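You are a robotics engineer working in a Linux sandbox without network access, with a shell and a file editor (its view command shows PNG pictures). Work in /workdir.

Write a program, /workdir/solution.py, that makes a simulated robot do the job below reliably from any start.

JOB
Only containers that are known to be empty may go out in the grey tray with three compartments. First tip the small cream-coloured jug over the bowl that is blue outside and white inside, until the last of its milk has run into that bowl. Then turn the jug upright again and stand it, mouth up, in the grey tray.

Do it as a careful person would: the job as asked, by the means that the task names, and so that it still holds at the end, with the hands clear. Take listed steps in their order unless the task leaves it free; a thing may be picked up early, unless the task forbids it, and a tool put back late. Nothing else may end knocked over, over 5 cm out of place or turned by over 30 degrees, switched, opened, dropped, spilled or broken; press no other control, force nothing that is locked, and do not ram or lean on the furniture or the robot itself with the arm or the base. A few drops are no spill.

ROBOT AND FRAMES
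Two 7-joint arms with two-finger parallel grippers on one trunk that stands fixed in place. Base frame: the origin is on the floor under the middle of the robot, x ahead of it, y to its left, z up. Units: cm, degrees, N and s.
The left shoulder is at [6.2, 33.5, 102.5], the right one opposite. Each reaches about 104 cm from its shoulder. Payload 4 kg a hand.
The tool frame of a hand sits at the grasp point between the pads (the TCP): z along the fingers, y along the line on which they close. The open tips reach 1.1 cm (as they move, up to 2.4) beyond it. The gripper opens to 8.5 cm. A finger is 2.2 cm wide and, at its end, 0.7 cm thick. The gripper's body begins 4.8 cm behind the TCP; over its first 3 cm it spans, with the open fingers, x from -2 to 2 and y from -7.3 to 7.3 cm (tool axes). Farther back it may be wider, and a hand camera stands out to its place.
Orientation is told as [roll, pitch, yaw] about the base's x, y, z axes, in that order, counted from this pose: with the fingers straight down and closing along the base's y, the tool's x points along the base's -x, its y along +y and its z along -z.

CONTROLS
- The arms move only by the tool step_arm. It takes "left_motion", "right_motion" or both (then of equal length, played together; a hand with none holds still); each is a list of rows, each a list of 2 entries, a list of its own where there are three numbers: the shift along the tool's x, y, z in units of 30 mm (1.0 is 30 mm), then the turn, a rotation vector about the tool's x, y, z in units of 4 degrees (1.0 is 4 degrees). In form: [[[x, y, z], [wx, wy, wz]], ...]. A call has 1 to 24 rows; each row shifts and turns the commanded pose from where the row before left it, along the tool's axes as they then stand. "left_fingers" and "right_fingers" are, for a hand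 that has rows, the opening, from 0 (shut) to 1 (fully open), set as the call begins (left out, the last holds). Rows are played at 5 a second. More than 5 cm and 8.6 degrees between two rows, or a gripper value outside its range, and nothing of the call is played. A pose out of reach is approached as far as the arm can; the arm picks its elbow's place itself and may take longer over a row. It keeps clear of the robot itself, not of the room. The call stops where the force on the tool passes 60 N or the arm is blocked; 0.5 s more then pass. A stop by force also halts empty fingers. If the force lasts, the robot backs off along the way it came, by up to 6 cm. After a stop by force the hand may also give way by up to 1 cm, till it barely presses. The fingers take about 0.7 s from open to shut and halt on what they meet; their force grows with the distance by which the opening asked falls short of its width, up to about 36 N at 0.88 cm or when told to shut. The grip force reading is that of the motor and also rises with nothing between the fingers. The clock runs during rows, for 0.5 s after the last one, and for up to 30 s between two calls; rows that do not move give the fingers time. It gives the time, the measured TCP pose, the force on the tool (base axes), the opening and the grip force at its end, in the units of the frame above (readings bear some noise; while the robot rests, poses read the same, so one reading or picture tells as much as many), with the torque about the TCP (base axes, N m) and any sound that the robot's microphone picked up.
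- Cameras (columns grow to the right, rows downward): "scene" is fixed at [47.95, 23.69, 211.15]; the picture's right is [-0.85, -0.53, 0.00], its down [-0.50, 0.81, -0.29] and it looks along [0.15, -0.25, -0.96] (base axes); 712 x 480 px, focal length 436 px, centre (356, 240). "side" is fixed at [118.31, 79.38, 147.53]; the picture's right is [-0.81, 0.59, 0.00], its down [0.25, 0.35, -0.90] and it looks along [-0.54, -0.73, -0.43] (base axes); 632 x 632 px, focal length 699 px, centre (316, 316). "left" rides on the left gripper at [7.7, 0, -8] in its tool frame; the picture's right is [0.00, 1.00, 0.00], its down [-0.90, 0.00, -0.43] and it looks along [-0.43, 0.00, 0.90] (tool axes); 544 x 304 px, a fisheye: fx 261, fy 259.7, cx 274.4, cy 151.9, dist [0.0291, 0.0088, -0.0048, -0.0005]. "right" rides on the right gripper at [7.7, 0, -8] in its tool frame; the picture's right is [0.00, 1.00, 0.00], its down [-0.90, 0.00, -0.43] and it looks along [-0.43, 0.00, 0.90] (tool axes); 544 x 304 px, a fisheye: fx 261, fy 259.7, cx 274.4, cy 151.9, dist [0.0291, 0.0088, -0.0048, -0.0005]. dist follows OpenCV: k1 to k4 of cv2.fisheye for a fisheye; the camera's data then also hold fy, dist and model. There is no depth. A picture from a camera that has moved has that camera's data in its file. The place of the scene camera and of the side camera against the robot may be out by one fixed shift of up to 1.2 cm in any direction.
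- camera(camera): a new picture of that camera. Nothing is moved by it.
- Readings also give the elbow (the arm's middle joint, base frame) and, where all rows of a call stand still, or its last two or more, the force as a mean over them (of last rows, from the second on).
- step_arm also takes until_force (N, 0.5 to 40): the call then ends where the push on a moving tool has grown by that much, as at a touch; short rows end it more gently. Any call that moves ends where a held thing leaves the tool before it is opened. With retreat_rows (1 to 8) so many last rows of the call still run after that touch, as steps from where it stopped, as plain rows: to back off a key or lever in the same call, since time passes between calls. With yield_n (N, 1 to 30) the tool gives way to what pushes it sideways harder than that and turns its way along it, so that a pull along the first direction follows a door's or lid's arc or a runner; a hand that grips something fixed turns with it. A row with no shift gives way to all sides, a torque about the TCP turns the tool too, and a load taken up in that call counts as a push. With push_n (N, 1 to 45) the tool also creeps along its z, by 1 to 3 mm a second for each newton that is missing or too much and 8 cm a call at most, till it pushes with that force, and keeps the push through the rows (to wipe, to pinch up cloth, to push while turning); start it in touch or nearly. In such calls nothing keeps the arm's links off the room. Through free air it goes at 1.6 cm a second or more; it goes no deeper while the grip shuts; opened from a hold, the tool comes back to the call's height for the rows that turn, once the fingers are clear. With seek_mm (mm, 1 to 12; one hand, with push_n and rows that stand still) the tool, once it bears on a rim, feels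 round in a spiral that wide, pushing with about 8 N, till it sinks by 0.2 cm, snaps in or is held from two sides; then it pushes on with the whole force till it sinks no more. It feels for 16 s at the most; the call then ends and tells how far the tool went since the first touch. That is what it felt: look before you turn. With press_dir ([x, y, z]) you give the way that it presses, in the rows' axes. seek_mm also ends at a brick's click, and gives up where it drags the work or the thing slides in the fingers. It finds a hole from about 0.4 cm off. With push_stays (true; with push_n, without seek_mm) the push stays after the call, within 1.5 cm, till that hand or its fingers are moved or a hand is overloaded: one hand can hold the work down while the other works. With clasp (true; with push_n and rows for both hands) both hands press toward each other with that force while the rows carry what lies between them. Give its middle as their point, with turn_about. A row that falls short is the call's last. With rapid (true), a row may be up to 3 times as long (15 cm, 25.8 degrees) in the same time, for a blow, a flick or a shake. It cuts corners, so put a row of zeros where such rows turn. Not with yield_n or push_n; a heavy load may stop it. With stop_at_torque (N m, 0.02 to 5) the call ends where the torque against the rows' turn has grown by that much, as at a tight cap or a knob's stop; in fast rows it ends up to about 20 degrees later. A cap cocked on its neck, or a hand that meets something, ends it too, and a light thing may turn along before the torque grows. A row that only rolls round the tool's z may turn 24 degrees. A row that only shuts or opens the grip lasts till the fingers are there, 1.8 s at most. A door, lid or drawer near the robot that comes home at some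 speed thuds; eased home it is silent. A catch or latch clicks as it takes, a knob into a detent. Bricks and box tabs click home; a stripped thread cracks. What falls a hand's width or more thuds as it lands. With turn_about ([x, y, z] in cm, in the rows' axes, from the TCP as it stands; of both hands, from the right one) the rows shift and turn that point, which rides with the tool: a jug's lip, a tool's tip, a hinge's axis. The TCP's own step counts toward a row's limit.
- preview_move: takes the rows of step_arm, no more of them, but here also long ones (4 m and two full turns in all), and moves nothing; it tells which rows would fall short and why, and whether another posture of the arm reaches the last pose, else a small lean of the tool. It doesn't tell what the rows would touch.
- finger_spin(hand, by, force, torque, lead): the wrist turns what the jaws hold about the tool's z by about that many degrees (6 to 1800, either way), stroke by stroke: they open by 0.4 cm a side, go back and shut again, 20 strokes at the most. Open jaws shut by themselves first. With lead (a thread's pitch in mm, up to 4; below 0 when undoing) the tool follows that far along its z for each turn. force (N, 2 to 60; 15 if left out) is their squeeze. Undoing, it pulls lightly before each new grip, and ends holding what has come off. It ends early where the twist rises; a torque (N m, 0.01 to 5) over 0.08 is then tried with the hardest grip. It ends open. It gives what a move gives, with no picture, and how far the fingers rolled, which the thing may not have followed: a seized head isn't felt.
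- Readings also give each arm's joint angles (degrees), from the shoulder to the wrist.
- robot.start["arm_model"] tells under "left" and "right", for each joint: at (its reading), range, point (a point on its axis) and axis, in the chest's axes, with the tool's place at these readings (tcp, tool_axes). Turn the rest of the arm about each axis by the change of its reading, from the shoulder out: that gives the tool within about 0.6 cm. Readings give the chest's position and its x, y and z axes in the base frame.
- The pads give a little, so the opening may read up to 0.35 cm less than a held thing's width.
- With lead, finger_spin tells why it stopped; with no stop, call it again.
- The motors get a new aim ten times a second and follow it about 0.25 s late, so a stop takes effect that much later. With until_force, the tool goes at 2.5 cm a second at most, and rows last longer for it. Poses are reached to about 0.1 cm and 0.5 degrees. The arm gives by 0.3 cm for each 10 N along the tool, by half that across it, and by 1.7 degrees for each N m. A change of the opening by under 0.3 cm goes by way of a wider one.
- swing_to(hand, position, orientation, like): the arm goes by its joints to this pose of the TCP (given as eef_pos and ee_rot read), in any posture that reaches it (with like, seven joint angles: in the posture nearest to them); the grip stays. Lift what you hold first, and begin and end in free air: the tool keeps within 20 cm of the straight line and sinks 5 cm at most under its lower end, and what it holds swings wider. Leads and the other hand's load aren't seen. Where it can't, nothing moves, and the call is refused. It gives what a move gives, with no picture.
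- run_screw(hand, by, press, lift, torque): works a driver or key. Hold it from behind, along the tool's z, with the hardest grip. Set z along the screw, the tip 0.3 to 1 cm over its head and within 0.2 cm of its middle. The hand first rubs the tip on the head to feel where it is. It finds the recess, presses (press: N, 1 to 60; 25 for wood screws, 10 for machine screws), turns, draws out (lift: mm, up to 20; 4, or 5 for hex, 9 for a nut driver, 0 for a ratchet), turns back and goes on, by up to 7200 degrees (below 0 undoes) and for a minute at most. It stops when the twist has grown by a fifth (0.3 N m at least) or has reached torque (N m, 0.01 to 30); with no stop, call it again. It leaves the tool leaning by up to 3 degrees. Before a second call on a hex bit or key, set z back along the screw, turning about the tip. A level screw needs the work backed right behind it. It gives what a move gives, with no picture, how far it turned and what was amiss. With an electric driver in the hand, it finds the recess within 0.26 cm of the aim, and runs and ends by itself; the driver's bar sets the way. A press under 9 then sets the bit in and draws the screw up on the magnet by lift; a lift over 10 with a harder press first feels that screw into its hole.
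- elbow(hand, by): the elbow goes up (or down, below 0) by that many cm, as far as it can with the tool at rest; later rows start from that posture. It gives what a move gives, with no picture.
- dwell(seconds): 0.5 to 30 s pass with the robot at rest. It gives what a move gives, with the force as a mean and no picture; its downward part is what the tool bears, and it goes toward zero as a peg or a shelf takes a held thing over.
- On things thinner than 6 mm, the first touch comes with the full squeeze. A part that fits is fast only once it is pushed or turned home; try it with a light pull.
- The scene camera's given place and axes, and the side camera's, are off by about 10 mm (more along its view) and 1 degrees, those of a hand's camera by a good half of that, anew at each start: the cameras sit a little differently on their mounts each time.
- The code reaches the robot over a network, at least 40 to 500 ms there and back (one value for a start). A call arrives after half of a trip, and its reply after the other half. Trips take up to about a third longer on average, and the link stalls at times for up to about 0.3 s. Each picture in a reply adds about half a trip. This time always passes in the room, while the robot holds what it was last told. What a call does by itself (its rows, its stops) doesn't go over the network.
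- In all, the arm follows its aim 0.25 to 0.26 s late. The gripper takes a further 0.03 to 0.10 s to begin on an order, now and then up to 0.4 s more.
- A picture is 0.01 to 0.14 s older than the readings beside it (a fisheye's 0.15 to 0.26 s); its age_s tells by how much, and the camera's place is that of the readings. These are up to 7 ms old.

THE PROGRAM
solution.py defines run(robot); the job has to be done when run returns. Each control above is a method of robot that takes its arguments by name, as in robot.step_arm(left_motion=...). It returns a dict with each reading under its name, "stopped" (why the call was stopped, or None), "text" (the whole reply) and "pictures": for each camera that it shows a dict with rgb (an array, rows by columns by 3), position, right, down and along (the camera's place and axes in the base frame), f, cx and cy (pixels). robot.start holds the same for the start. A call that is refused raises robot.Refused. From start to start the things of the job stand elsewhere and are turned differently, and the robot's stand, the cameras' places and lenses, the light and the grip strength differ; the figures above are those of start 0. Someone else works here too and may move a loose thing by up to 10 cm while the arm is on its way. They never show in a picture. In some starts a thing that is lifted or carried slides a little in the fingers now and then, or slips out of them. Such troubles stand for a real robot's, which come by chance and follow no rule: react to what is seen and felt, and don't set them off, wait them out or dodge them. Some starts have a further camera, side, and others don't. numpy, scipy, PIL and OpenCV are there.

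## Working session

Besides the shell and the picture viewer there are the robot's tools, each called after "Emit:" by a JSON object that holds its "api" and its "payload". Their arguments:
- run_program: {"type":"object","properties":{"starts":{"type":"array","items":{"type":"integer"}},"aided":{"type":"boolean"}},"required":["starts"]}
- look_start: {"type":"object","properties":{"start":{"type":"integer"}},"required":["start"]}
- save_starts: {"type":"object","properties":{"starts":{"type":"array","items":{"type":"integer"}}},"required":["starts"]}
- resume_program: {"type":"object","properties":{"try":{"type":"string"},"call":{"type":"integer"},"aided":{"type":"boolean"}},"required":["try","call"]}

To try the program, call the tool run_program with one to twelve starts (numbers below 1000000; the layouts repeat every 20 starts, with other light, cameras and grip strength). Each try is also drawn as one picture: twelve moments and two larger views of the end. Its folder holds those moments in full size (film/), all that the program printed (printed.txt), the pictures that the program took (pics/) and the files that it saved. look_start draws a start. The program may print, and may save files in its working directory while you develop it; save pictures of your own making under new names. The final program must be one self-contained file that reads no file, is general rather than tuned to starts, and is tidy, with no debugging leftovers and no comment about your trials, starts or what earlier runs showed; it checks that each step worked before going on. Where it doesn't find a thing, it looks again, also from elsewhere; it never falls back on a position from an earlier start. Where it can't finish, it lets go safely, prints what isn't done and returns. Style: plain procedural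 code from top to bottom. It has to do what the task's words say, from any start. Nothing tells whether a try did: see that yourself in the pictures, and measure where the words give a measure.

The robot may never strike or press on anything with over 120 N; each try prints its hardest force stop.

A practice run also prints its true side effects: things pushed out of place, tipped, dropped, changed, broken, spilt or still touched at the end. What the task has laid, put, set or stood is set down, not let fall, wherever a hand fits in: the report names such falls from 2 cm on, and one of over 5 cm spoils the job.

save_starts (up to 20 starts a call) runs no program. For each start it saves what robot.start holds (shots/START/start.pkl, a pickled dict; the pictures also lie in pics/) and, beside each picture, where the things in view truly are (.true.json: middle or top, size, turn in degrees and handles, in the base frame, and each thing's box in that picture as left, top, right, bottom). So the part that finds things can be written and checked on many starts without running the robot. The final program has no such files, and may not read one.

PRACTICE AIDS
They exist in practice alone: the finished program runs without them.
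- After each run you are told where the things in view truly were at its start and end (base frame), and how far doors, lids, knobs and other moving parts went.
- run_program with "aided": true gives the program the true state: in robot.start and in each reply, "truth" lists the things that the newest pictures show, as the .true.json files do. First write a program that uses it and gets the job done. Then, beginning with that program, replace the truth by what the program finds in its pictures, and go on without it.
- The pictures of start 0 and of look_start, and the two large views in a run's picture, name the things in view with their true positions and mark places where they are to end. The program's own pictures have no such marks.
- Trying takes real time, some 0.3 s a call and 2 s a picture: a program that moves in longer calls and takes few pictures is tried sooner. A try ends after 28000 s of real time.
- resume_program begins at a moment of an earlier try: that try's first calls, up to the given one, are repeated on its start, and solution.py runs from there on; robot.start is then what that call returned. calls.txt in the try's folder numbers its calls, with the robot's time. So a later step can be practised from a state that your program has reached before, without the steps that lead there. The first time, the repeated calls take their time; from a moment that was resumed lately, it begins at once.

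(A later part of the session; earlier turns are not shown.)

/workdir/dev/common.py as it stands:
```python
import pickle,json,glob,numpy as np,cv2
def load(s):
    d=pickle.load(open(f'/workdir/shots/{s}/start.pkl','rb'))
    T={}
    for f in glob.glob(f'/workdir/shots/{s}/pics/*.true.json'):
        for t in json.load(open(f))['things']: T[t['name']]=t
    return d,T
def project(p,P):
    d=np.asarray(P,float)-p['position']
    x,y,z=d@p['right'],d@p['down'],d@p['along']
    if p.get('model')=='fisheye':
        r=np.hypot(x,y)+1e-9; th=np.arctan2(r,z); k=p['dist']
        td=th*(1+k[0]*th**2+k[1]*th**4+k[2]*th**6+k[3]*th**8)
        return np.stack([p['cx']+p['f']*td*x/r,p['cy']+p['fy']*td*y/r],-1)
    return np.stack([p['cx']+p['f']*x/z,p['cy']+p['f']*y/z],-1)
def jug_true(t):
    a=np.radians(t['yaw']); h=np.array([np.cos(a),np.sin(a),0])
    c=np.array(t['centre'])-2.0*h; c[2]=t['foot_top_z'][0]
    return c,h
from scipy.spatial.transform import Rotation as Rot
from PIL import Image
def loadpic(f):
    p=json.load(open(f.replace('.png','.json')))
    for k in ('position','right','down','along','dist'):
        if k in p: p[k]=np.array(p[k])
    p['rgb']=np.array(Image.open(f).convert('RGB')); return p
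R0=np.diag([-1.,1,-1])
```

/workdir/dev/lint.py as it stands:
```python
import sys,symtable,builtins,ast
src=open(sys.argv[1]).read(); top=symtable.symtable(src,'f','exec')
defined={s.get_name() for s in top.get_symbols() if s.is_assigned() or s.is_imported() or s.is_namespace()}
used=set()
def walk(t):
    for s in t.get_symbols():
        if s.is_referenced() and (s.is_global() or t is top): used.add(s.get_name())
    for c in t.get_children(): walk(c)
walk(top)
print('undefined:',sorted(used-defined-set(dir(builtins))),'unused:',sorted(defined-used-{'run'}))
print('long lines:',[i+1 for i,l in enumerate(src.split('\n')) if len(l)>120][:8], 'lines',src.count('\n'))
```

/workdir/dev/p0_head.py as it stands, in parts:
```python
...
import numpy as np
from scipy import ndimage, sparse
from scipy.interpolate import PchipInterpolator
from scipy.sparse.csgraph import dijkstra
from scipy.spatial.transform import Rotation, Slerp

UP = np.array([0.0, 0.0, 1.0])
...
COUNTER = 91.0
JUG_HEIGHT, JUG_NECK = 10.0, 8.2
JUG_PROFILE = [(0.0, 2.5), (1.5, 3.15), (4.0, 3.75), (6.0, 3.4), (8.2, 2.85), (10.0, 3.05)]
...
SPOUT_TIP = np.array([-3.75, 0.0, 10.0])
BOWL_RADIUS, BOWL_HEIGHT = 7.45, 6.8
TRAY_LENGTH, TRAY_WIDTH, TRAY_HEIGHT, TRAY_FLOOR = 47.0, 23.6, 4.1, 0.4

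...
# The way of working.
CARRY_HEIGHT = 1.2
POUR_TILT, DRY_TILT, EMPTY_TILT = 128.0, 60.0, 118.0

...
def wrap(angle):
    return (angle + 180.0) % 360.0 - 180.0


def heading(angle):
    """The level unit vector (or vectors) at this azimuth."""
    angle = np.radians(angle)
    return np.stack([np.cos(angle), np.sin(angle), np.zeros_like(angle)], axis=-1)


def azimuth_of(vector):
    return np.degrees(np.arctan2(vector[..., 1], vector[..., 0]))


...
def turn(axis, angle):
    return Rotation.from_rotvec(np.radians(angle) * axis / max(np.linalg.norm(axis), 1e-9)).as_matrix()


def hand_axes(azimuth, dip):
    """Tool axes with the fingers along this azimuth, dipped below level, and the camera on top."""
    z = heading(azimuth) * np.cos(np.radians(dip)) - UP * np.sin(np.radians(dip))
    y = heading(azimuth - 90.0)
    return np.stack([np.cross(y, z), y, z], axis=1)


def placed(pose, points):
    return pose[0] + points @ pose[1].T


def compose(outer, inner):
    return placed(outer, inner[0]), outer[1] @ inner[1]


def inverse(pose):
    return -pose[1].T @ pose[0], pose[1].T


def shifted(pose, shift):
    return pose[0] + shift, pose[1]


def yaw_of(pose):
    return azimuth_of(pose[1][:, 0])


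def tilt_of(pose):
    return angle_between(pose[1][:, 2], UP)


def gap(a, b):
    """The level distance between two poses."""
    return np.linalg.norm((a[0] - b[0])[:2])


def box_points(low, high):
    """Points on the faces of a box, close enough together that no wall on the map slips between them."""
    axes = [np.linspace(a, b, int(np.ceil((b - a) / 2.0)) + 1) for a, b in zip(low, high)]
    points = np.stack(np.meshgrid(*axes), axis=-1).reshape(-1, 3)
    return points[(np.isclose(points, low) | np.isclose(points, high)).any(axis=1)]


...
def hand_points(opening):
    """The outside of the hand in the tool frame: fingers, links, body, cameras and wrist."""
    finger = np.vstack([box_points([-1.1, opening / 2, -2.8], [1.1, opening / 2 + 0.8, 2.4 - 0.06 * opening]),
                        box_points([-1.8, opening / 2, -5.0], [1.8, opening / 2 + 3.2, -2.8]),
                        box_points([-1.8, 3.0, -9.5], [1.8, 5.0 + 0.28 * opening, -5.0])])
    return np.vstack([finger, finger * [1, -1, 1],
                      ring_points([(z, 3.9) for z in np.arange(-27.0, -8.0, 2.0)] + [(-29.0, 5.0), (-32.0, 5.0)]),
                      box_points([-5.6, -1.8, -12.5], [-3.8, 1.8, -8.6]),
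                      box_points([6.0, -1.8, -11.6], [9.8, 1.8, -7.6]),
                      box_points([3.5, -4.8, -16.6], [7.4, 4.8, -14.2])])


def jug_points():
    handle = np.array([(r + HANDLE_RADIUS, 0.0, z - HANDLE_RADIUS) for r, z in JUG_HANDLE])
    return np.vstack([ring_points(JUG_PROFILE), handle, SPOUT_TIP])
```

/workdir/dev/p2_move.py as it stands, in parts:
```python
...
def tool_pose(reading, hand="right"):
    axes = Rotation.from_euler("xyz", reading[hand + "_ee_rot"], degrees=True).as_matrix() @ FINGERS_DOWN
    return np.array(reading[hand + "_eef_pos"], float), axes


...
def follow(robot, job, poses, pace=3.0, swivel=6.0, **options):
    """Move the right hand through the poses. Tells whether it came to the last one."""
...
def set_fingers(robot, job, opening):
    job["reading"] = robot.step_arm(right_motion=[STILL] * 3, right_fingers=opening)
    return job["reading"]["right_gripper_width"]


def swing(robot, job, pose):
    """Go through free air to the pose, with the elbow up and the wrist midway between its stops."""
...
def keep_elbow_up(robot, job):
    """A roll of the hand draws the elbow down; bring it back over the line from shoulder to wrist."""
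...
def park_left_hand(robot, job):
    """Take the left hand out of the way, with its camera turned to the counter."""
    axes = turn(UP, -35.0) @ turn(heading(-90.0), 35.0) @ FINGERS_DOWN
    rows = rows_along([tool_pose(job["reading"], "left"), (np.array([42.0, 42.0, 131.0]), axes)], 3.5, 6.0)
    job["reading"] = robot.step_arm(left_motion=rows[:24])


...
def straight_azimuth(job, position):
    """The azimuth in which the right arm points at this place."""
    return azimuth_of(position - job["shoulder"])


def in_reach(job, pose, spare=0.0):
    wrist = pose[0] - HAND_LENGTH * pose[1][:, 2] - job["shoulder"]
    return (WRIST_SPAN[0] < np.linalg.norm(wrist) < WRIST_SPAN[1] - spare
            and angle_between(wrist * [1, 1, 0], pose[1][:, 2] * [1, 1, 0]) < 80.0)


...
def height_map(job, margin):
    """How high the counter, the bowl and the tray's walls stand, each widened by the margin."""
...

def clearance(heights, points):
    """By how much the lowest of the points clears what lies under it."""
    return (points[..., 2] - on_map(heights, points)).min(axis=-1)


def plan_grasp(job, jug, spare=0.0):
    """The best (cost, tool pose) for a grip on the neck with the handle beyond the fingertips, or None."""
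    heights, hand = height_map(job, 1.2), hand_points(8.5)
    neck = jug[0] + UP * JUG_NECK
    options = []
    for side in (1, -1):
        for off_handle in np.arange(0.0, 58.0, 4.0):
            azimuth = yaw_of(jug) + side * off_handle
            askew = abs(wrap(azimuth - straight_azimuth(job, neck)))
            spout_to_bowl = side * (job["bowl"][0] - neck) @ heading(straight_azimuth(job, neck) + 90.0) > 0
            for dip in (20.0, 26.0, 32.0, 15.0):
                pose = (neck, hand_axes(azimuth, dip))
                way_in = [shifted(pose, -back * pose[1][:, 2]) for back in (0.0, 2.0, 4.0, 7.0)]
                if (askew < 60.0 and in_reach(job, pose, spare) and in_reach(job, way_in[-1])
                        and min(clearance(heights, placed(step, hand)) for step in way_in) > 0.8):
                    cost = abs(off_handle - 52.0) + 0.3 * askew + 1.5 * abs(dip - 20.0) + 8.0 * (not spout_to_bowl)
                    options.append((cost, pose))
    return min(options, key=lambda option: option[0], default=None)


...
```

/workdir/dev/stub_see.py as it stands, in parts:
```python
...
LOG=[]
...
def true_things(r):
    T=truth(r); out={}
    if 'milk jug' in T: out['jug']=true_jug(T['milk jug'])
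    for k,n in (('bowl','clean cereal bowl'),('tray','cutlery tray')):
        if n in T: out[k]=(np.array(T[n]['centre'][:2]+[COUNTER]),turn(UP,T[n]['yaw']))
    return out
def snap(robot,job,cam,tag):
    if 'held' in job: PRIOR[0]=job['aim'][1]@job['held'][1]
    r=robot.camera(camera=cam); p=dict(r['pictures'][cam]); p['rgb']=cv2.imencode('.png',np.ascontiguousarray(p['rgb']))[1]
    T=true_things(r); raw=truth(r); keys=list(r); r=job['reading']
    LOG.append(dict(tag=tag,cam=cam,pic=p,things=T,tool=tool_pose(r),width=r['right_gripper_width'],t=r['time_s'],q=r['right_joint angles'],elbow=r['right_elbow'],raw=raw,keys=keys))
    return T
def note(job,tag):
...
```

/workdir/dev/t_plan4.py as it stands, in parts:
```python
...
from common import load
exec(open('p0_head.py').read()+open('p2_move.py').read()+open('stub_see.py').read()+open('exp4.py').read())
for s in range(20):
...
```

```bash
cd /workdir/dev; python - <<'E'
s=open('p2_move.py').read()
i=s.index('def plan_grasp(')
s=s[:i]+'''def can_grip(job, heights, pose):
    """Whether the open hand can come to the pose along its fingers without touching anything else."""
    way_in = [shifted(pose, -back * pose[1][:, 2]) for back in np.linspace(0.0, STAND_OFF, 4)]
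    return (abs(askew(job, pose)) < 55.0 and in_reach(job, way_in[0]) and in_reach(job, way_in[-1])
            and all(clearance(heights, placed(step, OPEN_HAND)) > 0.6 for step in way_in))


def through_handle(jug, azimuth, dip):
    """The tool pose that has one finger in the middle of the handle's loop and the other under the spout."""
    axes = hand_axes(azimuth, dip)
    ahead = LOOP_RADIUS / np.tan(np.radians(abs(wrap(azimuth - yaw_of(jug)))))
    return jug[0] + LOOP_HEIGHT * UP + ahead * heading(azimuth) + 0.7 * axes[:, 2], axes


def plan_grip(job, jug):
    """The best (cost, tool pose) for a grip through the handle, or None."""
    heights = height_map(job, 1.2)
    options = []
    for off_handle in np.outer([1, -1], np.arange(84.0, 101.0, 4.0)).ravel():
        for dip in (20.0, 25.0, 30.0):
            pose = through_handle(jug, yaw_of(jug) + off_handle, dip)
            if can_grip(job, heights, pose):
                options.append((abs(abs(off_handle) - 92.0) + 0.4 * abs(askew(job, pose)) + 1.5 * (dip - 20.0), pose))
    return min(options, key=lambda option: option[0], default=None)


def plan_twist(job, jug):
    """A grip on the neck and an angle by which to turn the standing jug so that its handle can be reached, or None."""
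    heights, neck = height_map(job, 1.2), jug[0] + JUG_NECK * UP
    holds = [(off_handle, dip) for off_handle in (0.0, 15.0, -15.0, 30.0, -30.0) for dip in (35.0, 25.0, 45.0)]
    holds += [(off_handle, dip) for off_handle in (180.0, 168.0, -168.0) for dip in (45.0, 52.0)]
    holds = [(neck, hand_axes(yaw_of(jug) + off_handle, dip)) for off_handle, dip in holds]
    holds = [pose for pose in holds if can_grip(job, heights, pose)]
    options = []
    for angle in np.outer([1, -1], np.arange(20.0, 81.0, 15.0)).ravel():
        grip = plan_grip(job, turned(jug, angle))
        for pose in holds:
            if all(can_grip(job, heights, turned(pose, share * angle)) for share in (0.33, 0.67, 1.0)):
                cost = grip[0] if grip is not None else 200.0 - abs(angle)
                strain = max(abs(askew(job, pose)), abs(askew(job, turned(pose, angle))))
                options.append((cost + 0.3 * strain, pose, angle))
    return min(options, key=lambda option: option[0], default=(None, None, None))[1:]


def upright_axes(job, azimuth):
    """Tool axes, pointing along this azimuth, with which the held jug is upright."""
    axes = job["held"][1].T
    return turn(UP, azimuth - azimuth_of(axes[:, 2])) @ axes


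def holding(job, point_of_jug, position, axes):
    """The tool pose with these axes that brings a point of the held jug to the position."""
    return position - axes @ placed(job["held"], point_of_jug), axes


def load_points(job):
    """The hand and the jug in it, in the tool frame."""
    return np.vstack([SHUT_HAND, placed(job["held"], JUG_POINTS)])


def aloft(job, pose, level):
    """The pose, raised or lowered so that the lowest point of hand and jug is at this level."""
    return shifted(pose, (level - placed(pose, load_points(job))[:, 2].min()) * UP)


def pouring_pose(job, azimuth, tilt):
    """The tool pose that has the jug so tilted toward its spout, with the lip over the middle of the bowl."""
    upright = upright_axes(job, azimuth)
    toward = -(upright @ job["held"][1])[:, 0]
    pose = holding(job, SPOUT_TIP, job["bowl"][0] - toward, turn(np.cross(UP, toward), tilt) @ upright)
    return aloft(job, pose, COUNTER + BOWL_HEIGHT + 1.5)


def plan_pour(job, azimuth, first, last):
    return [pouring_pose(job, azimuth, tilt) for tilt in np.linspace(first, last, 12)]


def choose_pour(job):
    """The hand's azimuth for pouring, or None."""
    straight = straight_azimuth(job, job["bowl"][0])
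    for off in (0.0, 12.0, -12.0, 24.0, -24.0):
        azimuth = straight + off + 8.0 * np.sign(job["held"][1][1, 0])
        if all(in_reach(job, pose) for pose in plan_pour(job, azimuth, 0.0, POUR_TILT)):
            return azimuth
    return None


def standing_pose(job, spot, azimuth, lean):
    """The tool pose in which the held jug touches down at the spot, leaning away from the hand by this angle."""
    axes = turn(heading(azimuth + 90.0), lean) @ upright_axes(job, azimuth)
    pose = holding(job, np.zeros(3), spot, axes)
    return shifted(pose, (spot[2] - placed(compose(pose, job["held"]), JUG_POINTS)[:, 2].min()) * UP)


def choose_stand(job, spots):
    """Of the (cost, spot) given, the (spot, azimuth, lean) that leaves hand and jug the most room, or None."""
    maps = [height_map(job, margin) for margin in (1.0, 1.5, 2.0, 2.5)]
    dip = tilt_of((None, upright_axes(job, 0.0))) - 90.0
    options = []
    for lean in np.unique(np.clip(20.0 - dip, 0.0, [0.0, 5.0, 10.0])):
        for cost, spot in spots:
            for off in np.arange(-30.0, 31.0, 10.0):
                azimuth = straight_azimuth(job, spot) + off
                pose = standing_pose(job, spot, azimuth, lean)
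                if not (in_reach(job, pose) and in_reach(job, shifted(pose, 10.0 * UP))):
                    continue
                jug = compose(pose, job["held"])
                hands = [pose, through_handle((spot, jug[1]), azimuth, max(dip, 22.0))]
                hands, jug = np.vstack([placed(hand, OPEN_HAND) for hand in hands]), placed(jug, JUG_POINTS)
                room = sum(clearance(heights, hands) > 0.5 and clearance(heights, jug) > -0.1 for heights in maps)
                if room > 0:
                    options.append((cost + 0.03 * abs(off) + 0.2 * lean - 2.0 * room, (spot, azimuth, lean)))
    return min(options, key=lambda option: option[0], default=(None, None))[1]


def spots_in_tray(job):
    """Places on the floor of the three compartments, each with a cost: near the arm and midway is cheap."""
    spots = []
    for middle in (-TRAY_LENGTH / 3, 0.0, TRAY_LENGTH / 3):
        for along in (-2.0, -1.0, 0.0, 1.0, 2.0):
            for across in (-4.0, -2.0, 0.0, 2.0, 4.0):
                spot = placed(job["tray"], np.array([middle + along, across, TRAY_FLOOR]))
                spots.append((0.1 * np.linalg.norm(spot - job["shoulder"]) + 0.2 * np.hypot(along, across), spot))
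    return spots
'''
s=s.replace('''def in_reach(job, pose, spare=0.0):''','''def askew(job, pose):
    """By how much the hand points aside from the arm's own line."""
    return wrap(azimuth_of(pose[1][:, 2]) - straight_azimuth(job, pose[0]))


def in_reach(job, pose):''').replace("WRIST_SPAN[1] - spare","WRIST_SPAN[1]")
open('p2_move.py','w').write(s)
s=open('p0_head.py').read()
s=s.replace("JUG_HEIGHT, JUG_NECK = 10.0, 8.2","JUG_HEIGHT, JUG_NECK = 10.0, 8.6\nLOOP_RADIUS, LOOP_HEIGHT = 4.0, 6.2")
s=s.replace("CARRY_HEIGHT = 1.2\n","STAND_OFF = 7.0\nCARRY_LEVEL = COUNTER + 11.0\n")
s=s.replace('''def yaw_of(pose):''','''def turned(pose, angle):
    """The pose turned about the vertical through its own position."""
    return pose[0], turn(UP, angle) @ pose[1]


def yaw_of(pose):''')
s=s.rstrip()+'''


OPEN_HAND, SHUT_HAND, JUG_POINTS = hand_points(8.5), hand_points(7.0), jug_points()


'''
s=s.replace("from scipy import ndimage, sparse","from scipy import ndimage").replace("from scipy.sparse.csgraph import dijkstra\n","")
open('p0_head.py','w').write(s)
E
cat > exp5.py <<'E'
def view_pose(job,jug,az):
    return jug[0]-13*heading(az)+21*UP,hand_axes(az,32.)
def run(robot):
    import sys,io,contextlib
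    buf=io.StringIO()
    try:
        with contextlib.redirect_stdout(buf): run2(robot)
    finally:
        open('notes.txt','w').write(buf.getvalue()); pickle.dump(LOG,open('log.pkl','wb'))
def run2(robot):
    st=robot.start
    job={'reading':st,'aim':tool_pose(st),'shoulder':np.array(st['chest position'])+st['arm_model']['right']['point'][1]}
    park_left_hand(robot,job)
    swing(robot,job,(np.array([53.,-12,130]),hand_axes(0.,47.))); note(job,'over')
    job.update(true_things(st))
    def see(cam,tag):
        T=snap(robot,job,cam,tag)
        for k in T:
            if k in job and (k!='jug' or 'held' not in job) and gap(job[k],T[k])>1.5: print('MOVED',k,tag,np.round(T[k][0]-job[k][0],1),round(wrap(yaw_of(T[k])-yaw_of(job[k]))))
        job.update(T); return T
    for c in ('right','scene','left'): see(c,'survey')
    for attempt in range(8):
        g=plan_grip(job,job['jug'])
        az=azimuth_of(g[1][1][:,2]) if g else straight_azimuth(job,job['jug'][0])
        ok=swing(robot,job,view_pose(job,job['jug'],az)); note(job,'view')
        see('right','view')
        if tilt_of(job['jug'])>10: print('fallen'); return
        g=plan_grip(job,job['jug']); angle=None
        if g is None:
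            g,angle=plan_twist(job,job['jug'])
            if g is None: print('no twist'); return
        else: g=g[1]
        print('grasp dip',round(tilt_of(g)-90),'off',round(wrap(azimuth_of(g[1][:,2])-yaw_of(job['jug']))),'askew',round(askew(job,g)),angle)
        follow(robot,job,[shifted(g,-7*g[1][:,2])]); note(job,'pre')
        old=job['jug']; see('right','pre')
        if gap(old,job['jug'])>0.5:
            follow(robot,job,[view_pose(job,old,az)]); continue
        follow(robot,job,[g],pace=1.0); note(job,'in')
        see('right','in')
        w=set_fingers(robot,job,0.0)
        if angle is not None:
            note(job,'neck'); g=turned(g,angle); follow(robot,job,[g],swivel=5.); note(job,'twisted')
            set_fingers(robot,job,1.0); follow(robot,job,[shifted(g,-7*g[1][:,2]),view_pose(job,job['jug'],azimuth_of(g[1][:,2]))],pace=1.5); note(job,'off'); see('right','off')
            continue
        def held(tag):
            job.setdefault('held',compose(inverse(tool_pose(job['reading'])),job['jug']))
            T=see('right',tag); job['held']=compose(inverse(tool_pose(job['reading'])),T['jug'])
            job.setdefault('held0',job['held'][1]); note(job,tag)
            return job['reading']['right_gripper_width']>4
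        if not held('shut'): return
        follow(robot,job,[aloft(job,g,CARRY_LEVEL)],pace=1.5)
        if not held('lift'): return
        az=choose_pour(job); print('pour',az,job['bowl'][0])
        follow(robot,job,[aloft(job,pouring_pose(job,az,0.),CARRY_LEVEL)],pace=2.5)
        if not held('bowl'): return
        see('scene','bowl')
        follow(robot,job,plan_pour(job,az,10.,DRY_TILT),pace=2.,swivel=7.)
        if not held('dry'): return
        see('left','dry')
        keep_elbow_up(robot,job)
        ok=follow(robot,job,plan_pour(job,az,DRY_TILT,POUR_TILT),pace=1.,swivel=3.)
        job['reading']=robot.dwell(seconds=2.0)
        if not held('poured'): return
        ok=follow(robot,job,plan_pour(job,az,POUR_TILT,10.)+[aloft(job,pouring_pose(job,az,0.),CARRY_LEVEL)],pace=2.,swivel=7.)
        if not held('back'): return
        keep_elbow_up(robot,job)
        see('scene','totray')
        st=choose_stand(job,spots_in_tray(job)); print('place',st,job['tray'][0])
        follow(robot,job,[aloft(job,standing_pose(job,*st),CARRY_LEVEL)],pace=2.5)
        if not held('tray'): return
        st=choose_stand(job,spots_in_tray(job)); p=standing_pose(job,*st)
        follow(robot,job,[aloft(job,p,CARRY_LEVEL),shifted(p,4.5*UP)],pace=1.5)
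        if not held('low'): return
        st=choose_stand(job,spots_in_tray(job)); p=standing_pose(job,*st); print('place',st,'dip',round(tilt_of(p)-90))
        follow(robot,job,[shifted(p,4.5*UP),shifted(p,1.5*UP)],pace=1.5)
        follow(robot,job,[shifted(p,-UP)],pace=0.3,until_force=3); held('touch')
        set_fingers(robot,job,1.0); held('open')
        jug=job['jug']; q=through_handle(jug,st[1],max(22.,tilt_of(p)-90))
        follow(robot,job,[q,shifted(q,-7*q[1][:,2])],pace=0.8); held('out')
        follow(robot,job,[view_pose(job,jug,st[1])]); held('end'); see('scene','end')
        return
E
cat > t_plan5.py <<'E'
import time
from common import load
exec(open('p0_head.py').read()+open('p2_move.py').read()+open('stub_see.py').read())
for s in range(20):
    d,T=load(s); job=true_things({'truth':list(T.values())}); job['shoulder']=np.array([6.27,-33.47,102.48])
    t=time.time(); g=plan_grip(job,job['jug']); t1=time.time()-t
    if g is None:
        t=time.time(); p,a=plan_twist(job,job['jug']); print(s,'twist',job['jug'][0],round(yaw_of(job['jug'])),p and (round(askew(job,p)),round(tilt_of(p)-90),round(wrap(azimuth_of(p[1][:,2])-yaw_of(job['jug']))),a),round(time.time()-t,2))
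        job['jug']=turned(job['jug'],a); g=plan_grip(job,job['jug'])
    job['aim']=g[1]; job['held']=compose(inverse(g[1]),job['jug'])
    az=choose_pour(job); out=[]
    for pitch in (0,15,25):
        job['held']=compose((np.zeros(3),turn(np.array([0,1.,0]),-pitch)),compose(inverse(g[1]),job['jug']))
        t=time.time(); pl=choose_stand(job,spots_in_tray(job)); t3=time.time()-t
        out.append(pl and (np.round(pl[0]-job['tray'][0])[:2].tolist(),round(pl[1]),round(pl[2]),round(tilt_of(standing_pose(job,*pl))-90)))
    print(s,'grasp',round(g[0]),round(wrap(azimuth_of(g[1][1][:,2])-yaw_of(job['jug']))),round(askew(job,g[1])),round(tilt_of(g[1])-90),'pour',round(az-straight_azimuth(job,job['bowl'][0])),out,round(t3,1))
E
python t_plan5.py; cd ..; cat dev/p0_head.py dev/p2_move.py dev/stub_see.py dev/exp5.py > solution.py; python dev/lint.py solution.py
```

```text
0 grasp 7 -92 -16 20 pour -8 [([2.0, -16.0], 22, 0, 20), ([4.0, -17.0], 11, 5, 10), None] 1.6
1 grasp 1 92 2 20 pour 8 [([0.0, -15.0], 31, 0, 20), ([4.0, -15.0], 19, 5, 10), None] 1.5
2 grasp 5 92 -11 20 pour 8 [([0.0, -15.0], 31, 0, 20), ([4.0, -15.0], 20, 5, 10), None] 2.3
3 grasp 7 92 -17 20 pour 8 [([2.0, -15.0], 27, 0, 20), ([4.0, -14.0], 27, 5, 10), None] 1.7
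4 grasp 13 92 33 20 pour 8 [([0.0, -14.0], 34, 0, 20), ([4.0, -15.0], 22, 5, 10), None] 1.4
5 grasp 24 96 -49 20 pour 8 [([2.0, -14.0], 31, 0, 20), ([5.0, -15.0], 19, 5, 10), None] 1.4
6 grasp 7 -92 -17 20 pour -8 [([1.0, -17.0], 12, 0, 20), ([3.0, -16.0], 12, 5, 10), None] 1.2
7 grasp 3 92 -9 20 pour 8 [([2.0, -15.0], 27, 0, 20), ([4.0, -14.0], 27, 5, 10), None] 1.9
8 grasp 8 92 19 20 pour 8 [([0.0, -14.0], 34, 0, 20), ([4.0, -15.0], 22, 5, 10), None] 2.0
9 grasp 9 -92 -21 20 pour -8 [([2.0, -16.0], 19, 0, 20), ([4.0, -17.0], 8, 5, 10), None] 1.2
10 grasp 16 -92 41 20 pour -8 [([2.0, -16.0], 21, 0, 20), ([4.0, -17.0], 9, 5, 10), None] 1.1
11 twist [ 74.41261557 -10.15476348  91.        ] -155 (18, 52, -168, np.float64(-65.0)) 0.39
11 grasp 12 -92 29 20 pour -8 [([2.0, -16.0], 19, 0, 20), ([4.0, -17.0], 8, 5, 10), None] 1.5
12 twist [91.01838201 -9.43674563 91.        ] -79 None 0.23
undefined: [] unused: ['EMPTY_TILT', 'JUG_HEIGHT', 'PchipInterpolator', 'ndimage']
long lines: [395, 407, 409, 417, 418, 419, 431, 438] lines 500AttributeError: 'NoneType' object has no attribute 'radians'

The above exception was the direct cause of the following exception:

Traceback (most recent call last):
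  File "/workdir/dev/t_plan5.py", line 9, in <module>
    job['jug']=turned(job['jug'],a); g=plan_grip(job,job['jug'])
               ~~~~~~^^^^^^^^^^^^^^
  File "<string>", line 92, in turned
  File "<string>", line 64, in turn
TypeError: loop of ufunc does not support argument 0 of type NoneType which has no callable radians method
```

```bash
cd /workdir/dev; cat > t_lay.py <<'E'
from common import load
exec(open('p0_head.py').read()+open('p2_move.py').read()+open('stub_see.py').read())
for s in range(20):
    d,T=load(s); job=true_things({'truth':list(T.values())}); job['shoulder']=np.array([6.27,-33.47,102.48])
    j=job['jug']; print(s,'jug',j[0][:2].round(),round(yaw_of(j)),'bowl',job['bowl'][0][:2].round(),'tray',job['tray'][0][:2].round(),round(yaw_of(job['tray'])))
    if s in (12,18):
        H=height_map(job,1.2)
        for dip in (20,25,30,35,40):
          for sg in (1,-1):
            print(dip,[(o,in_reach(job,p),round(min(clearance(H,placed(shifted(p,-b*p[1][:,2]),OPEN_HAND)) for b in (0,2,4,7)),1)) for o in (80,92,104) for p in [through_handle(j,yaw_of(j)+sg*o,dip)] if abs(askew(job,p))<80])
E
python t_lay.py | sed 's/np.float64//g; s/np.True_/T/g;s/np.False_/F/g'
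```

```text
0 jug [89. -7.] 93 bowl [ 74. -37.] tray [80. 30.] -90
1 jug [84. -7.] -71 bowl [ 79. -28.] tray [80. 25.] -90
2 jug [93. -8.] -87 bowl [ 92. -28.] tray [73.  8.] 91
3 jug [ 89. -11.] -94 bowl [ 86. -36.] tray [80. 20.] -90
4 jug [87. -3.] -38 bowl [ 72. -32.] tray [80. 30.] -90
5 jug [ 79. -10.] -128 bowl [ 76. -42.] tray [81. 26.] 92
6 jug [ 68. -10.] 96 bowl [ 78. -36.] tray [76. 28.] 88
7 jug [ 93. -12.] -87 bowl [ 86. -44.] tray [80. 20.] -90
8 jug [ 88. -19.] -63 bowl [ 84. -41.] tray [80. 30.] -90
9 jug [ 74. -13.] 87 bowl [ 79. -39.] tray [80. 25.] -90
10 jug [ 80. -12.] 149 bowl [ 93. -39.] tray [85. 30.] -90
11 jug [ 74. -10.] -155 bowl [ 69. -40.] tray [80. 25.] -90
12 jug [91. -9.] -79 bowl [ 80. -47.] tray [80. 20.] -90
20 [(80, T, (0.7)), (92, T, (0.2)), (104, T, (0.2))]
20 []
25 [(80, T, (0.7)), (92, T, (0.0)), (104, T, (0.0))]
25 []
30 [(80, T, (0.6)), (92, T, (-0.1)), (104, T, (-0.1))]
30 []
35 [(80, T, (-0.3)), (92, T, (-0.3)), (104, T, (-0.3))]
35 []
40 [(80, T, (-0.4)), (92, T, (-0.4)), (104, T, (-0.4))]
40 []
13 jug [85. -7.] -34 bowl [ 80. -45.] tray [85. 25.] -90
14 jug [ 75. -23.] -108 bowl [ 76. -53.] tray [80. 20.] -90
15 jug [72. -8.] -52 bowl [ 87. -38.] tray [85. 25.] -90
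16 jug [83. -9.] 147 bowl [ 81. -38.] tray [79. 33.] 96
17 jug [70. -8.] -90 bowl [ 70. -30.] tray [80. 30.] -90
18 jug [ 76. -20.] -11 bowl [ 71. -39.] tray [80. 30.] -90
20 [(80, F, (-1.8)), (92, F, (-2.5))]
20 []
25 [(80, T, (-0.7)), (92, F, (-1.5))]
25 []
30 [(80, T, (0.5)), (92, F, (-0.5))]
30 []
35 [(80, T, (1.6)), (92, F, (0.5))]
35 []
40 [(80, T, (2.7)), (92, F, (2.7))]
40 []
19 jug [ 82. -14.] 110 bowl [ 73. -47.] tray [80. 20.] -90
```

```bash
cd /workdir/dev; python - <<'E'
s=open('p0_head.py').read()
old=s[s.index('    finger = np.vstack([box_points([-1.1'):s.index('    return np.vstack([finger, finger')]
new='''    tip = np.sqrt(5.7 ** 2 - (opening / 2 - 0.55) ** 2) - 3.2
    finger = np.vstack([box_points([-1.1, opening / 2, -2.8], [1.1, opening / 2 + 0.8, tip]),
                        box_points([-1.8, opening / 2, -5.0], [1.8, opening / 2 + 3.2, -2.8]),
                        box_points([-1.8, 3.0, -9.5], [1.8, 5.0 + 0.28 * opening, -5.0])])
'''
s=s.replace(old,new); s=s.replace("47.0, 23.6, 4.1, 0.4","47.0, 23.6, 4.2, 0.4")
open('p0_head.py','w').write(s)
s=open('p2_move.py').read()
old=s[s.index('def can_grip('):s.index('def through_handle')]
new='''def grip_cost(job, maps, pose):
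    """How awkward it is to bring the open hand to the pose along its fingers; infinite where it can't be done."""
    way_in = [shifted(pose, -back * pose[1][:, 2]) for back in np.linspace(0.0, STAND_OFF, 5)]
    if abs(askew(job, pose)) > 55.0 or not (in_reach(job, way_in[0]) and in_reach(job, way_in[-1])):
        return np.inf
    swept = np.vstack([placed(step, OPEN_HAND) for step in way_in])
    room = sum(clearance(heights, swept) > 0.6 for heights in maps)
    return 0.4 * abs(askew(job, pose)) + 6.0 * (len(maps) - room) if room > 0 else np.inf


'''
s=s.replace(old,new)
old=s[s.index('def plan_grip('):s.index('def upright_axes')]
new='''def plan_grip(job, maps, jug):
    """The cost and the tool pose of the best grip through the handle."""
    options = []
    for off_handle in np.outer([1, -1], np.arange(80.0, 101.0, 4.0)).ravel():
        for dip in (20.0, 25.0, 30.0):
            pose = through_handle(jug, yaw_of(jug) + off_handle, dip)
            options.append((grip_cost(job, maps, pose) + abs(abs(off_handle) - 92.0) + 1.5 * (dip - 20.0), pose))
    return min(options, key=lambda option: option[0])


def plan_twist(job, maps, jug):
    """The cost, the tool pose and the angle of the best turn of the jug by its neck that brings its handle round."""
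    holds = [(off_handle, dip) for off_handle in np.arange(-45.0, 46.0, 15.0) for dip in (35.0, 25.0, 45.0)]
    holds += [(off_handle, dip) for off_handle in (180.0, 168.0, -168.0) for dip in (45.0, 52.0)]
    holds = [(jug[0] + JUG_NECK * UP, hand_axes(yaw_of(jug) + off_handle, dip)) for off_handle, dip in holds]
    holds = [pose for pose in holds if grip_cost(job, maps, pose) < np.inf]
    options = [(np.inf, None, 0.0)]
    for angle in np.outer([1, -1], np.arange(20.0, 81.0, 15.0)).ravel():
        afterwards = min(plan_grip(job, maps, turned(jug, angle))[0], 200.0 - abs(angle))
        for pose in holds:
            during = max(grip_cost(job, maps, turned(pose, share * angle)) for share in (0.0, 0.33, 0.67, 1.0))
            options.append((afterwards + 0.7 * during, pose, angle))
    return min(options, key=lambda option: option[0])


'''
s=s.replace(old,new)
s=s.replace('''def clearance(''','''def height_maps(job):
    return [height_map(job, margin) for margin in (0.7, 1.3, 1.9, 2.5)]


def clearance(''')
s=s.replace("    maps = [height_map(job, margin) for margin in (1.0, 1.5, 2.0, 2.5)]\n","    maps = height_maps(job)\n")
s=s.replace("np.unique(np.clip(20.0 - dip, 0.0, [0.0, 5.0, 10.0]))","np.unique(np.clip(20.0 - dip, 0.0, [0.0, 5.0, 10.0, 15.0]))")
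open('p2_move.py','w').write(s)
s=open('exp5.py').read()
s=s.replace("""        g=plan_grip(job,job['jug'])
        az=azimuth_of(g[1][1][:,2]) if g else""","""        g=plan_grip(job,height_maps(job),job['jug'])
        az=azimuth_of(g[1][1][:,2]) if g[0]<40 else""")
s=s.replace("""        g=plan_grip(job,job['jug']); angle=None
        if g is None:
            g,angle=plan_twist(job,job['jug'])""","""        g=plan_grip(job,height_maps(job),job['jug']); angle=None
        if g[0]>40:
            _,g,angle=plan_twist(job,height_maps(job),job['jug'])""")
open('exp5.py','w').write(s)
s=open('t_plan5.py').read()
s=s.replace("plan_grip(job,job","plan_grip(job,height_maps(job),job").replace("if g is None","if g[0]>40").replace("p,a=plan_twist(job,","_,p,a=plan_twist(job,height_maps(job),").replace("(0,15,25)","(0,20,27)")
open('t_plan5.py','w').write(s)
E
python t_plan5.py; cd ..; cat dev/p0_head.py dev/p2_move.py dev/stub_see.py dev/exp5.py > solution.py; python dev/lint.py solution.py
```

```text
0 grasp 7 -92 -16 20 pour -8 [([2.0, -16.0], 22, 0, 20), ([4.0, -17.0], 11, 10, 10), ([2.0, -17.0], 12, 15, 8)] 1.4
1 grasp 1 92 2 20 pour 8 [([0.0, -15.0], 31, 0, 20), ([2.0, -14.0], 31, 10, 10), ([2.0, -14.0], 31, 15, 8)] 2.2
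2 grasp 17 92 -11 20 pour 8 [([0.0, -15.0], 31, 0, 20), ([2.0, -14.0], 32, 10, 10), ([2.0, -16.0], 20, 15, 8)] 2.2
3 grasp 7 92 -17 20 pour 8 [([2.0, -15.0], 27, 0, 20), ([2.0, -14.0], 28, 10, 10), ([2.0, -14.0], 28, 15, 8)] 2.2
4 grasp 13 92 33 20 pour 8 [([0.0, -14.0], 34, 0, 20), ([4.0, -15.0], 22, 10, 10), ([2.0, -15.0], 23, 15, 8)] 1.5
5 grasp 24 96 -49 20 pour 8 [([2.0, -14.0], 31, 0, 20), ([5.0, -15.0], 19, 10, 10), ([2.0, -14.0], 31, 15, 8)] 2.1
6 grasp 7 -92 -17 20 pour -8 [([1.0, -17.0], 12, 0, 20), ([3.0, -16.0], 12, 10, 10), ([1.0, -16.0], 13, 15, 8)] 1.9
7 grasp 3 92 -9 20 pour 8 [([2.0, -15.0], 27, 0, 20), ([2.0, -14.0], 28, 10, 10), ([2.0, -14.0], 28, 15, 8)] 2.3
8 grasp 8 92 19 20 pour 8 [([0.0, -14.0], 34, 0, 20), ([4.0, -15.0], 22, 10, 10), ([2.0, -15.0], 23, 15, 8)] 1.5
9 grasp 9 -92 -21 20 pour -8 [([2.0, -16.0], 19, 0, 20), ([4.0, -16.0], 19, 10, 10), ([2.0, -16.0], 19, 15, 8)] 2.2
10 grasp 16 -92 41 20 pour -8 [([2.0, -16.0], 21, 0, 20), ([4.0, -17.0], 9, 10, 10), ([4.0, -16.0], 20, 15, 8)] 1.6
11 twist [ 74.41261557 -10.15476348  91.        ] -155 (18, 52, -168, np.float64(-65.0)) 0.6
11 grasp 12 -92 29 20 pour -8 [([2.0, -16.0], 19, 0, 20), ([4.0, -16.0], 19, 10, 10), ([2.0, -16.0], 19, 15, 8)] 1.9
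12 grasp 22 96 1 20 pour 8 [([2.0, -15.0], 27, 0, 20), ([4.0, -14.0], 27, 10, 10), ([2.0, -14.0], 28, 15, 8)] 2.4
13 grasp 16 92 39 20 pour 8 [([0.0, -15.0], 29, 0, 20), ([2.0, -14.0], 29, 10, 10), ([2.0, -14.0], 29, 15, 8)] 1.4
14 grasp 10 92 -24 20 pour 8 [([2.0, -15.0], 27, 0, 20), ([2.0, -14.0], 28, 10, 10), ([2.0, -14.0], 28, 15, 8)] 2.3
15 grasp 7 92 19 20 pour 8 [([0.0, -15.0], 29, 0, 20), ([2.0, -14.0], 29, 10, 10), ([2.0, -14.0], 29, 15, 8)] 1.2
16 grasp 15 -92 37 20 pour -8 [([4.0, -15.0], 24, 0, 20), ([6.0, -16.0], 13, 10, 10), ([4.0, -15.0], 24, 15, 8)] 1.8
17 grasp 8 92 -20 20 pour 8 [([0.0, -14.0], 34, 0, 20), ([4.0, -15.0], 22, 10, 10), ([2.0, -15.0], 23, 15, 8)] 1.9
18 twist [ 76.03674563 -19.81838201  91.        ] -11 (23, 35, 45, np.float64(-65.0)) 1.08
18 grasp 2 92 5 20 pour 8 [([0.0, -14.0], 34, 0, 20), ([4.0, -15.0], 22, 10, 10), ([2.0, -15.0], 23, 15, 8)] 1.5
19 grasp 2 -92 4 20 pour -8 [([2.0, -16.0], 17, 0, 20), ([4.0, -16.0], 16, 10, 10), ([2.0, -16.0], 17, 15, 8)] 2.2
undefined: [] unused: ['EMPTY_TILT', 'JUG_HEIGHT', 'PchipInterpolator', 'ndimage']
long lines: [398, 410, 412, 420, 421, 422, 434, 441] lines 503
```

Emit:
{"api": "run_program", "payload": {"starts": [18,11,12,5,2,10], "aided": true}}

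```text
start 18: the program ran to its end; ended at 104 s after 53 calls; force stops 0; side effects: none; picture: runs/010_start18/film.png
truly, at the start (base frame, cm): milk jug middle [78.0, -20.2, 96.0], turned -11.0 degrees; clean cereal bowl middle [70.8, -39.4, 94.4], turned 106.0 degrees; cutlery tray middle [80.0, 30.0, 93.2], turned -90.0 degrees
truly, at the end (base frame, cm): milk jug middle [81.4, 13.9, 96.3], turned -51.0 degrees; clean cereal bowl middle [70.8, -39.4, 94.4], turned 106.0 degrees; cutlery tray middle [80.0, 30.0, 93.2], turned -90.0 degrees; used spoon middle [97.5, 31.0, 91.9], turned -93.0 degrees; cutlery drawer middle [90.1, 10.4, 75.1], slid to 0.0 (shut 0.0, open 42.0); used fork middle [103.5, 30.0, 92.1], turned -86.0 degrees
truly, parts that move: left rack release button slides from 0 (shut) to 3 (open) mm: -0 at the start, -0 to -0 on the way, -0 at the end; left folding tine row turns from 0 (shut) to 68 (open) degrees: 0 at the start, 0 to 0 on the way, 0 at the end; cutlery drawer slides from 0 (shut) to 420 (open) mm: 0 at the start, 0 to 0 on the way, 0 at the end; bowl drawer slides from 0 (shut) to 420 (open) mm: 0 at the start, 0 to 0 on the way, 0 at the end

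start 11: the program ran to its end; ended at 95 s after 53 calls; force stops 0; side effects: none; picture: runs/010_start11/film.png
truly, at the start (base frame, cm): milk jug middle [72.6, -11.0, 96.0], turned -155.0 degrees; clean cereal bowl middle [68.8, -40.0, 94.4], turned -89.0 degrees; cutlery tray middle [80.0, 25.0, 93.2], turned -90.0 degrees
truly, at the end (base frame, cm): milk jug middle [80.7, 12.3, 96.4], turned 123.0 degrees; clean cereal bowl middle [68.8, -40.0, 94.4], turned -89.0 degrees; cutlery tray middle [80.0, 25.0, 93.2], turned -90.0 degrees; used spoon middle [97.5, 26.0, 91.9], turned -93.0 degrees; cutlery drawer middle [90.1, 5.3, 75.1], slid to 0.0 (shut 0.0, open 42.0); used fork middle [103.5, 25.0, 92.1], turned -86.0 degrees
truly, parts that move: left rack release button slides from 0 (shut) to 3 (open) mm: -0 at the start, -0 to -0 on the way, -0 at the end; cutlery drawer slides from 0 (shut) to 420 (open) mm: 0 at the start, 0 to 0 on the way, 0 at the end; left folding tine row turns from 0 (shut) to 68 (open) degrees: 0 at the start, 0 to 0 on the way, 0 at the end; bowl drawer slides from 0 (shut) to 420 (open) mm: 0 at the start, 0 to 0 on the way, 0 at the end

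start 12: the program ran to its end; ended at 77 s after 41 calls; force stops 0; side effects: none; picture: runs/010_start12/film.png
truly, at the start (base frame, cm): milk jug middle [91.4, -11.4, 96.0], turned -79.0 degrees; clean cereal bowl middle [80.1, -46.7, 94.4], turned 19.0 degrees; cutlery tray middle [80.0, 20.0, 93.2], turned -90.0 degrees
truly, at the end (base frame, cm): milk jug middle [84.9, 4.1, 96.4], turned -71.0 degrees; clean cereal bowl middle [80.1, -46.7, 94.4], turned 20.0 degrees; cutlery tray middle [80.0, 20.0, 93.2], turned -90.0 degrees; used spoon middle [97.5, 21.0, 91.9], turned -93.0 degrees; used fork middle [103.5, 20.0, 92.1], turned -86.0 degrees; cutlery drawer middle [90.1, 0.4, 75.1], slid to 0.0 (shut 0.0, open 42.0)
truly, parts that move: cutlery drawer slides from 0 (shut) to 420 (open) mm: 0 at the start, 0 to 0 on the way, 0 at the end; bowl drawer slides from 0 (shut) to 420 (open) mm: 0 at the start, 0 to 0 on the way, 0 at the end; left folding tine row turns from 0 (shut) to 68 (open) degrees: 0 at the start, 0 to 0 on the way, 0 at the end

start 5: the program ran to its end; ended at 77 s after 42 calls; force stops 0; side effects: none; picture: runs/010_start5/film.png
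truly, at the start (base frame, cm): milk jug middle [78.2, -11.8, 96.0], turned -128.0 degrees; clean cereal bowl middle [76.1, -42.0, 94.4], turned -50.0 degrees; cutlery tray middle [81.1, 25.8, 93.0], turned 92.0 degrees
truly, at the end (base frame, cm): milk jug middle [84.2, 10.4, 96.3], turned -66.0 degrees; clean cereal bowl middle [76.1, -42.0, 94.4], turned -50.0 degrees; cutlery tray middle [81.1, 25.8, 93.0], turned 92.0 degrees; used spoon middle [102.5, 26.0, 91.9], turned -93.0 degrees; cutlery drawer middle [95.1, 5.3, 75.1], slid to 0.0 (shut 0.0, open 42.0)
truly, parts that move: cutlery drawer slides from 0 (shut) to 420 (open) mm: 0 at the start, 0 to 0 on the way, 0 at the end; left rack release button slides from 0 (shut) to 3 (open) mm: -0 at the start, -0 to -0 on the way, -0 at the end; left folding tine row turns from 0 (shut) to 68 (open) degrees: 0 at the start, 0 to 0 on the way, 0 at the end; bowl drawer slides from 0 (shut) to 420 (open) mm: 0 at the start, 0 to 0 on the way, 0 at the end

start 2: the program ran to its end; ended at 70 s after 41 calls; force stops 0; side effects: none; picture: runs/010_start2/film.png
truly, at the start (base frame, cm): milk jug middle [93.4, -9.6, 96.0], turned -87.0 degrees; clean cereal bowl middle [91.7, -27.9, 94.4], turned -92.0 degrees; cutlery tray middle [73.4, 7.6, 93.0], turned 91.0 degrees
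truly, at the end (base frame, cm): milk jug middle [74.6, -8.8, 96.3], turned -60.0 degrees; clean cereal bowl middle [91.7, -27.9, 94.4], turned -92.0 degrees; cutlery tray middle [73.4, 7.6, 93.0], turned 91.0 degrees; left rack release button middle [49.0, -29.5, 74.0], slid to -0.0 (shut 0.0, open 0.3)
truly, parts that move: cutlery drawer slides from 0 (shut) to 420 (open) mm: 0 at the start, 0 to 0 on the way, 0 at the end; bowl drawer slides from 0 (shut) to 420 (open) mm: 0 at the start, 0 to 0 on the way, 0 at the end; left rack release button slides from 0 (shut) to 3 (open) mm: -0 at the start, -0 to -0 on the way, -0 at the end

start 10: the program ran to its end; ended at 84 s after 42 calls; force stops 0; side effects: none; picture: runs/010_start10/film.png
truly, at the start (base frame, cm): milk jug middle [78.1, -11.2, 96.0], turned 149.0 degrees; clean cereal bowl middle [92.9, -39.1, 94.4], turned -83.0 degrees; cutlery tray middle [85.0, 30.0, 93.2], turned -90.0 degrees
truly, at the end (base frame, cm): milk jug middle [86.6, 16.1, 96.4], turned 112.0 degrees; clean cereal bowl middle [92.9, -39.1, 94.4], turned -83.0 degrees; cutlery tray middle [85.0, 30.0, 93.2], turned -90.0 degrees; used spoon middle [102.5, 31.0, 91.9], turned -93.0 degrees; cutlery drawer middle [95.1, 10.3, 75.1], slid to 0.0 (shut 0.0, open 42.0); used fork middle [108.5, 30.0, 92.1], turned -86.0 degrees
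truly, parts that move: left rack release button slides from 0 (shut) to 3 (open) mm: -0 at the start, -0 to -0 on the way, -0 at the end; left folding tine row turns from 0 (shut) to 68 (open) degrees: 0 at the start, 0 to 0 on the way, 0 at the end; cutlery drawer slides from 0 (shut) to 420 (open) mm: 0 at the start, 0 to 0 on the way, 0 at the end; bowl drawer slides from 0 (shut) to 420 (open) mm: 0 at the start, 0 to 0 on the way, 0 at the end
```

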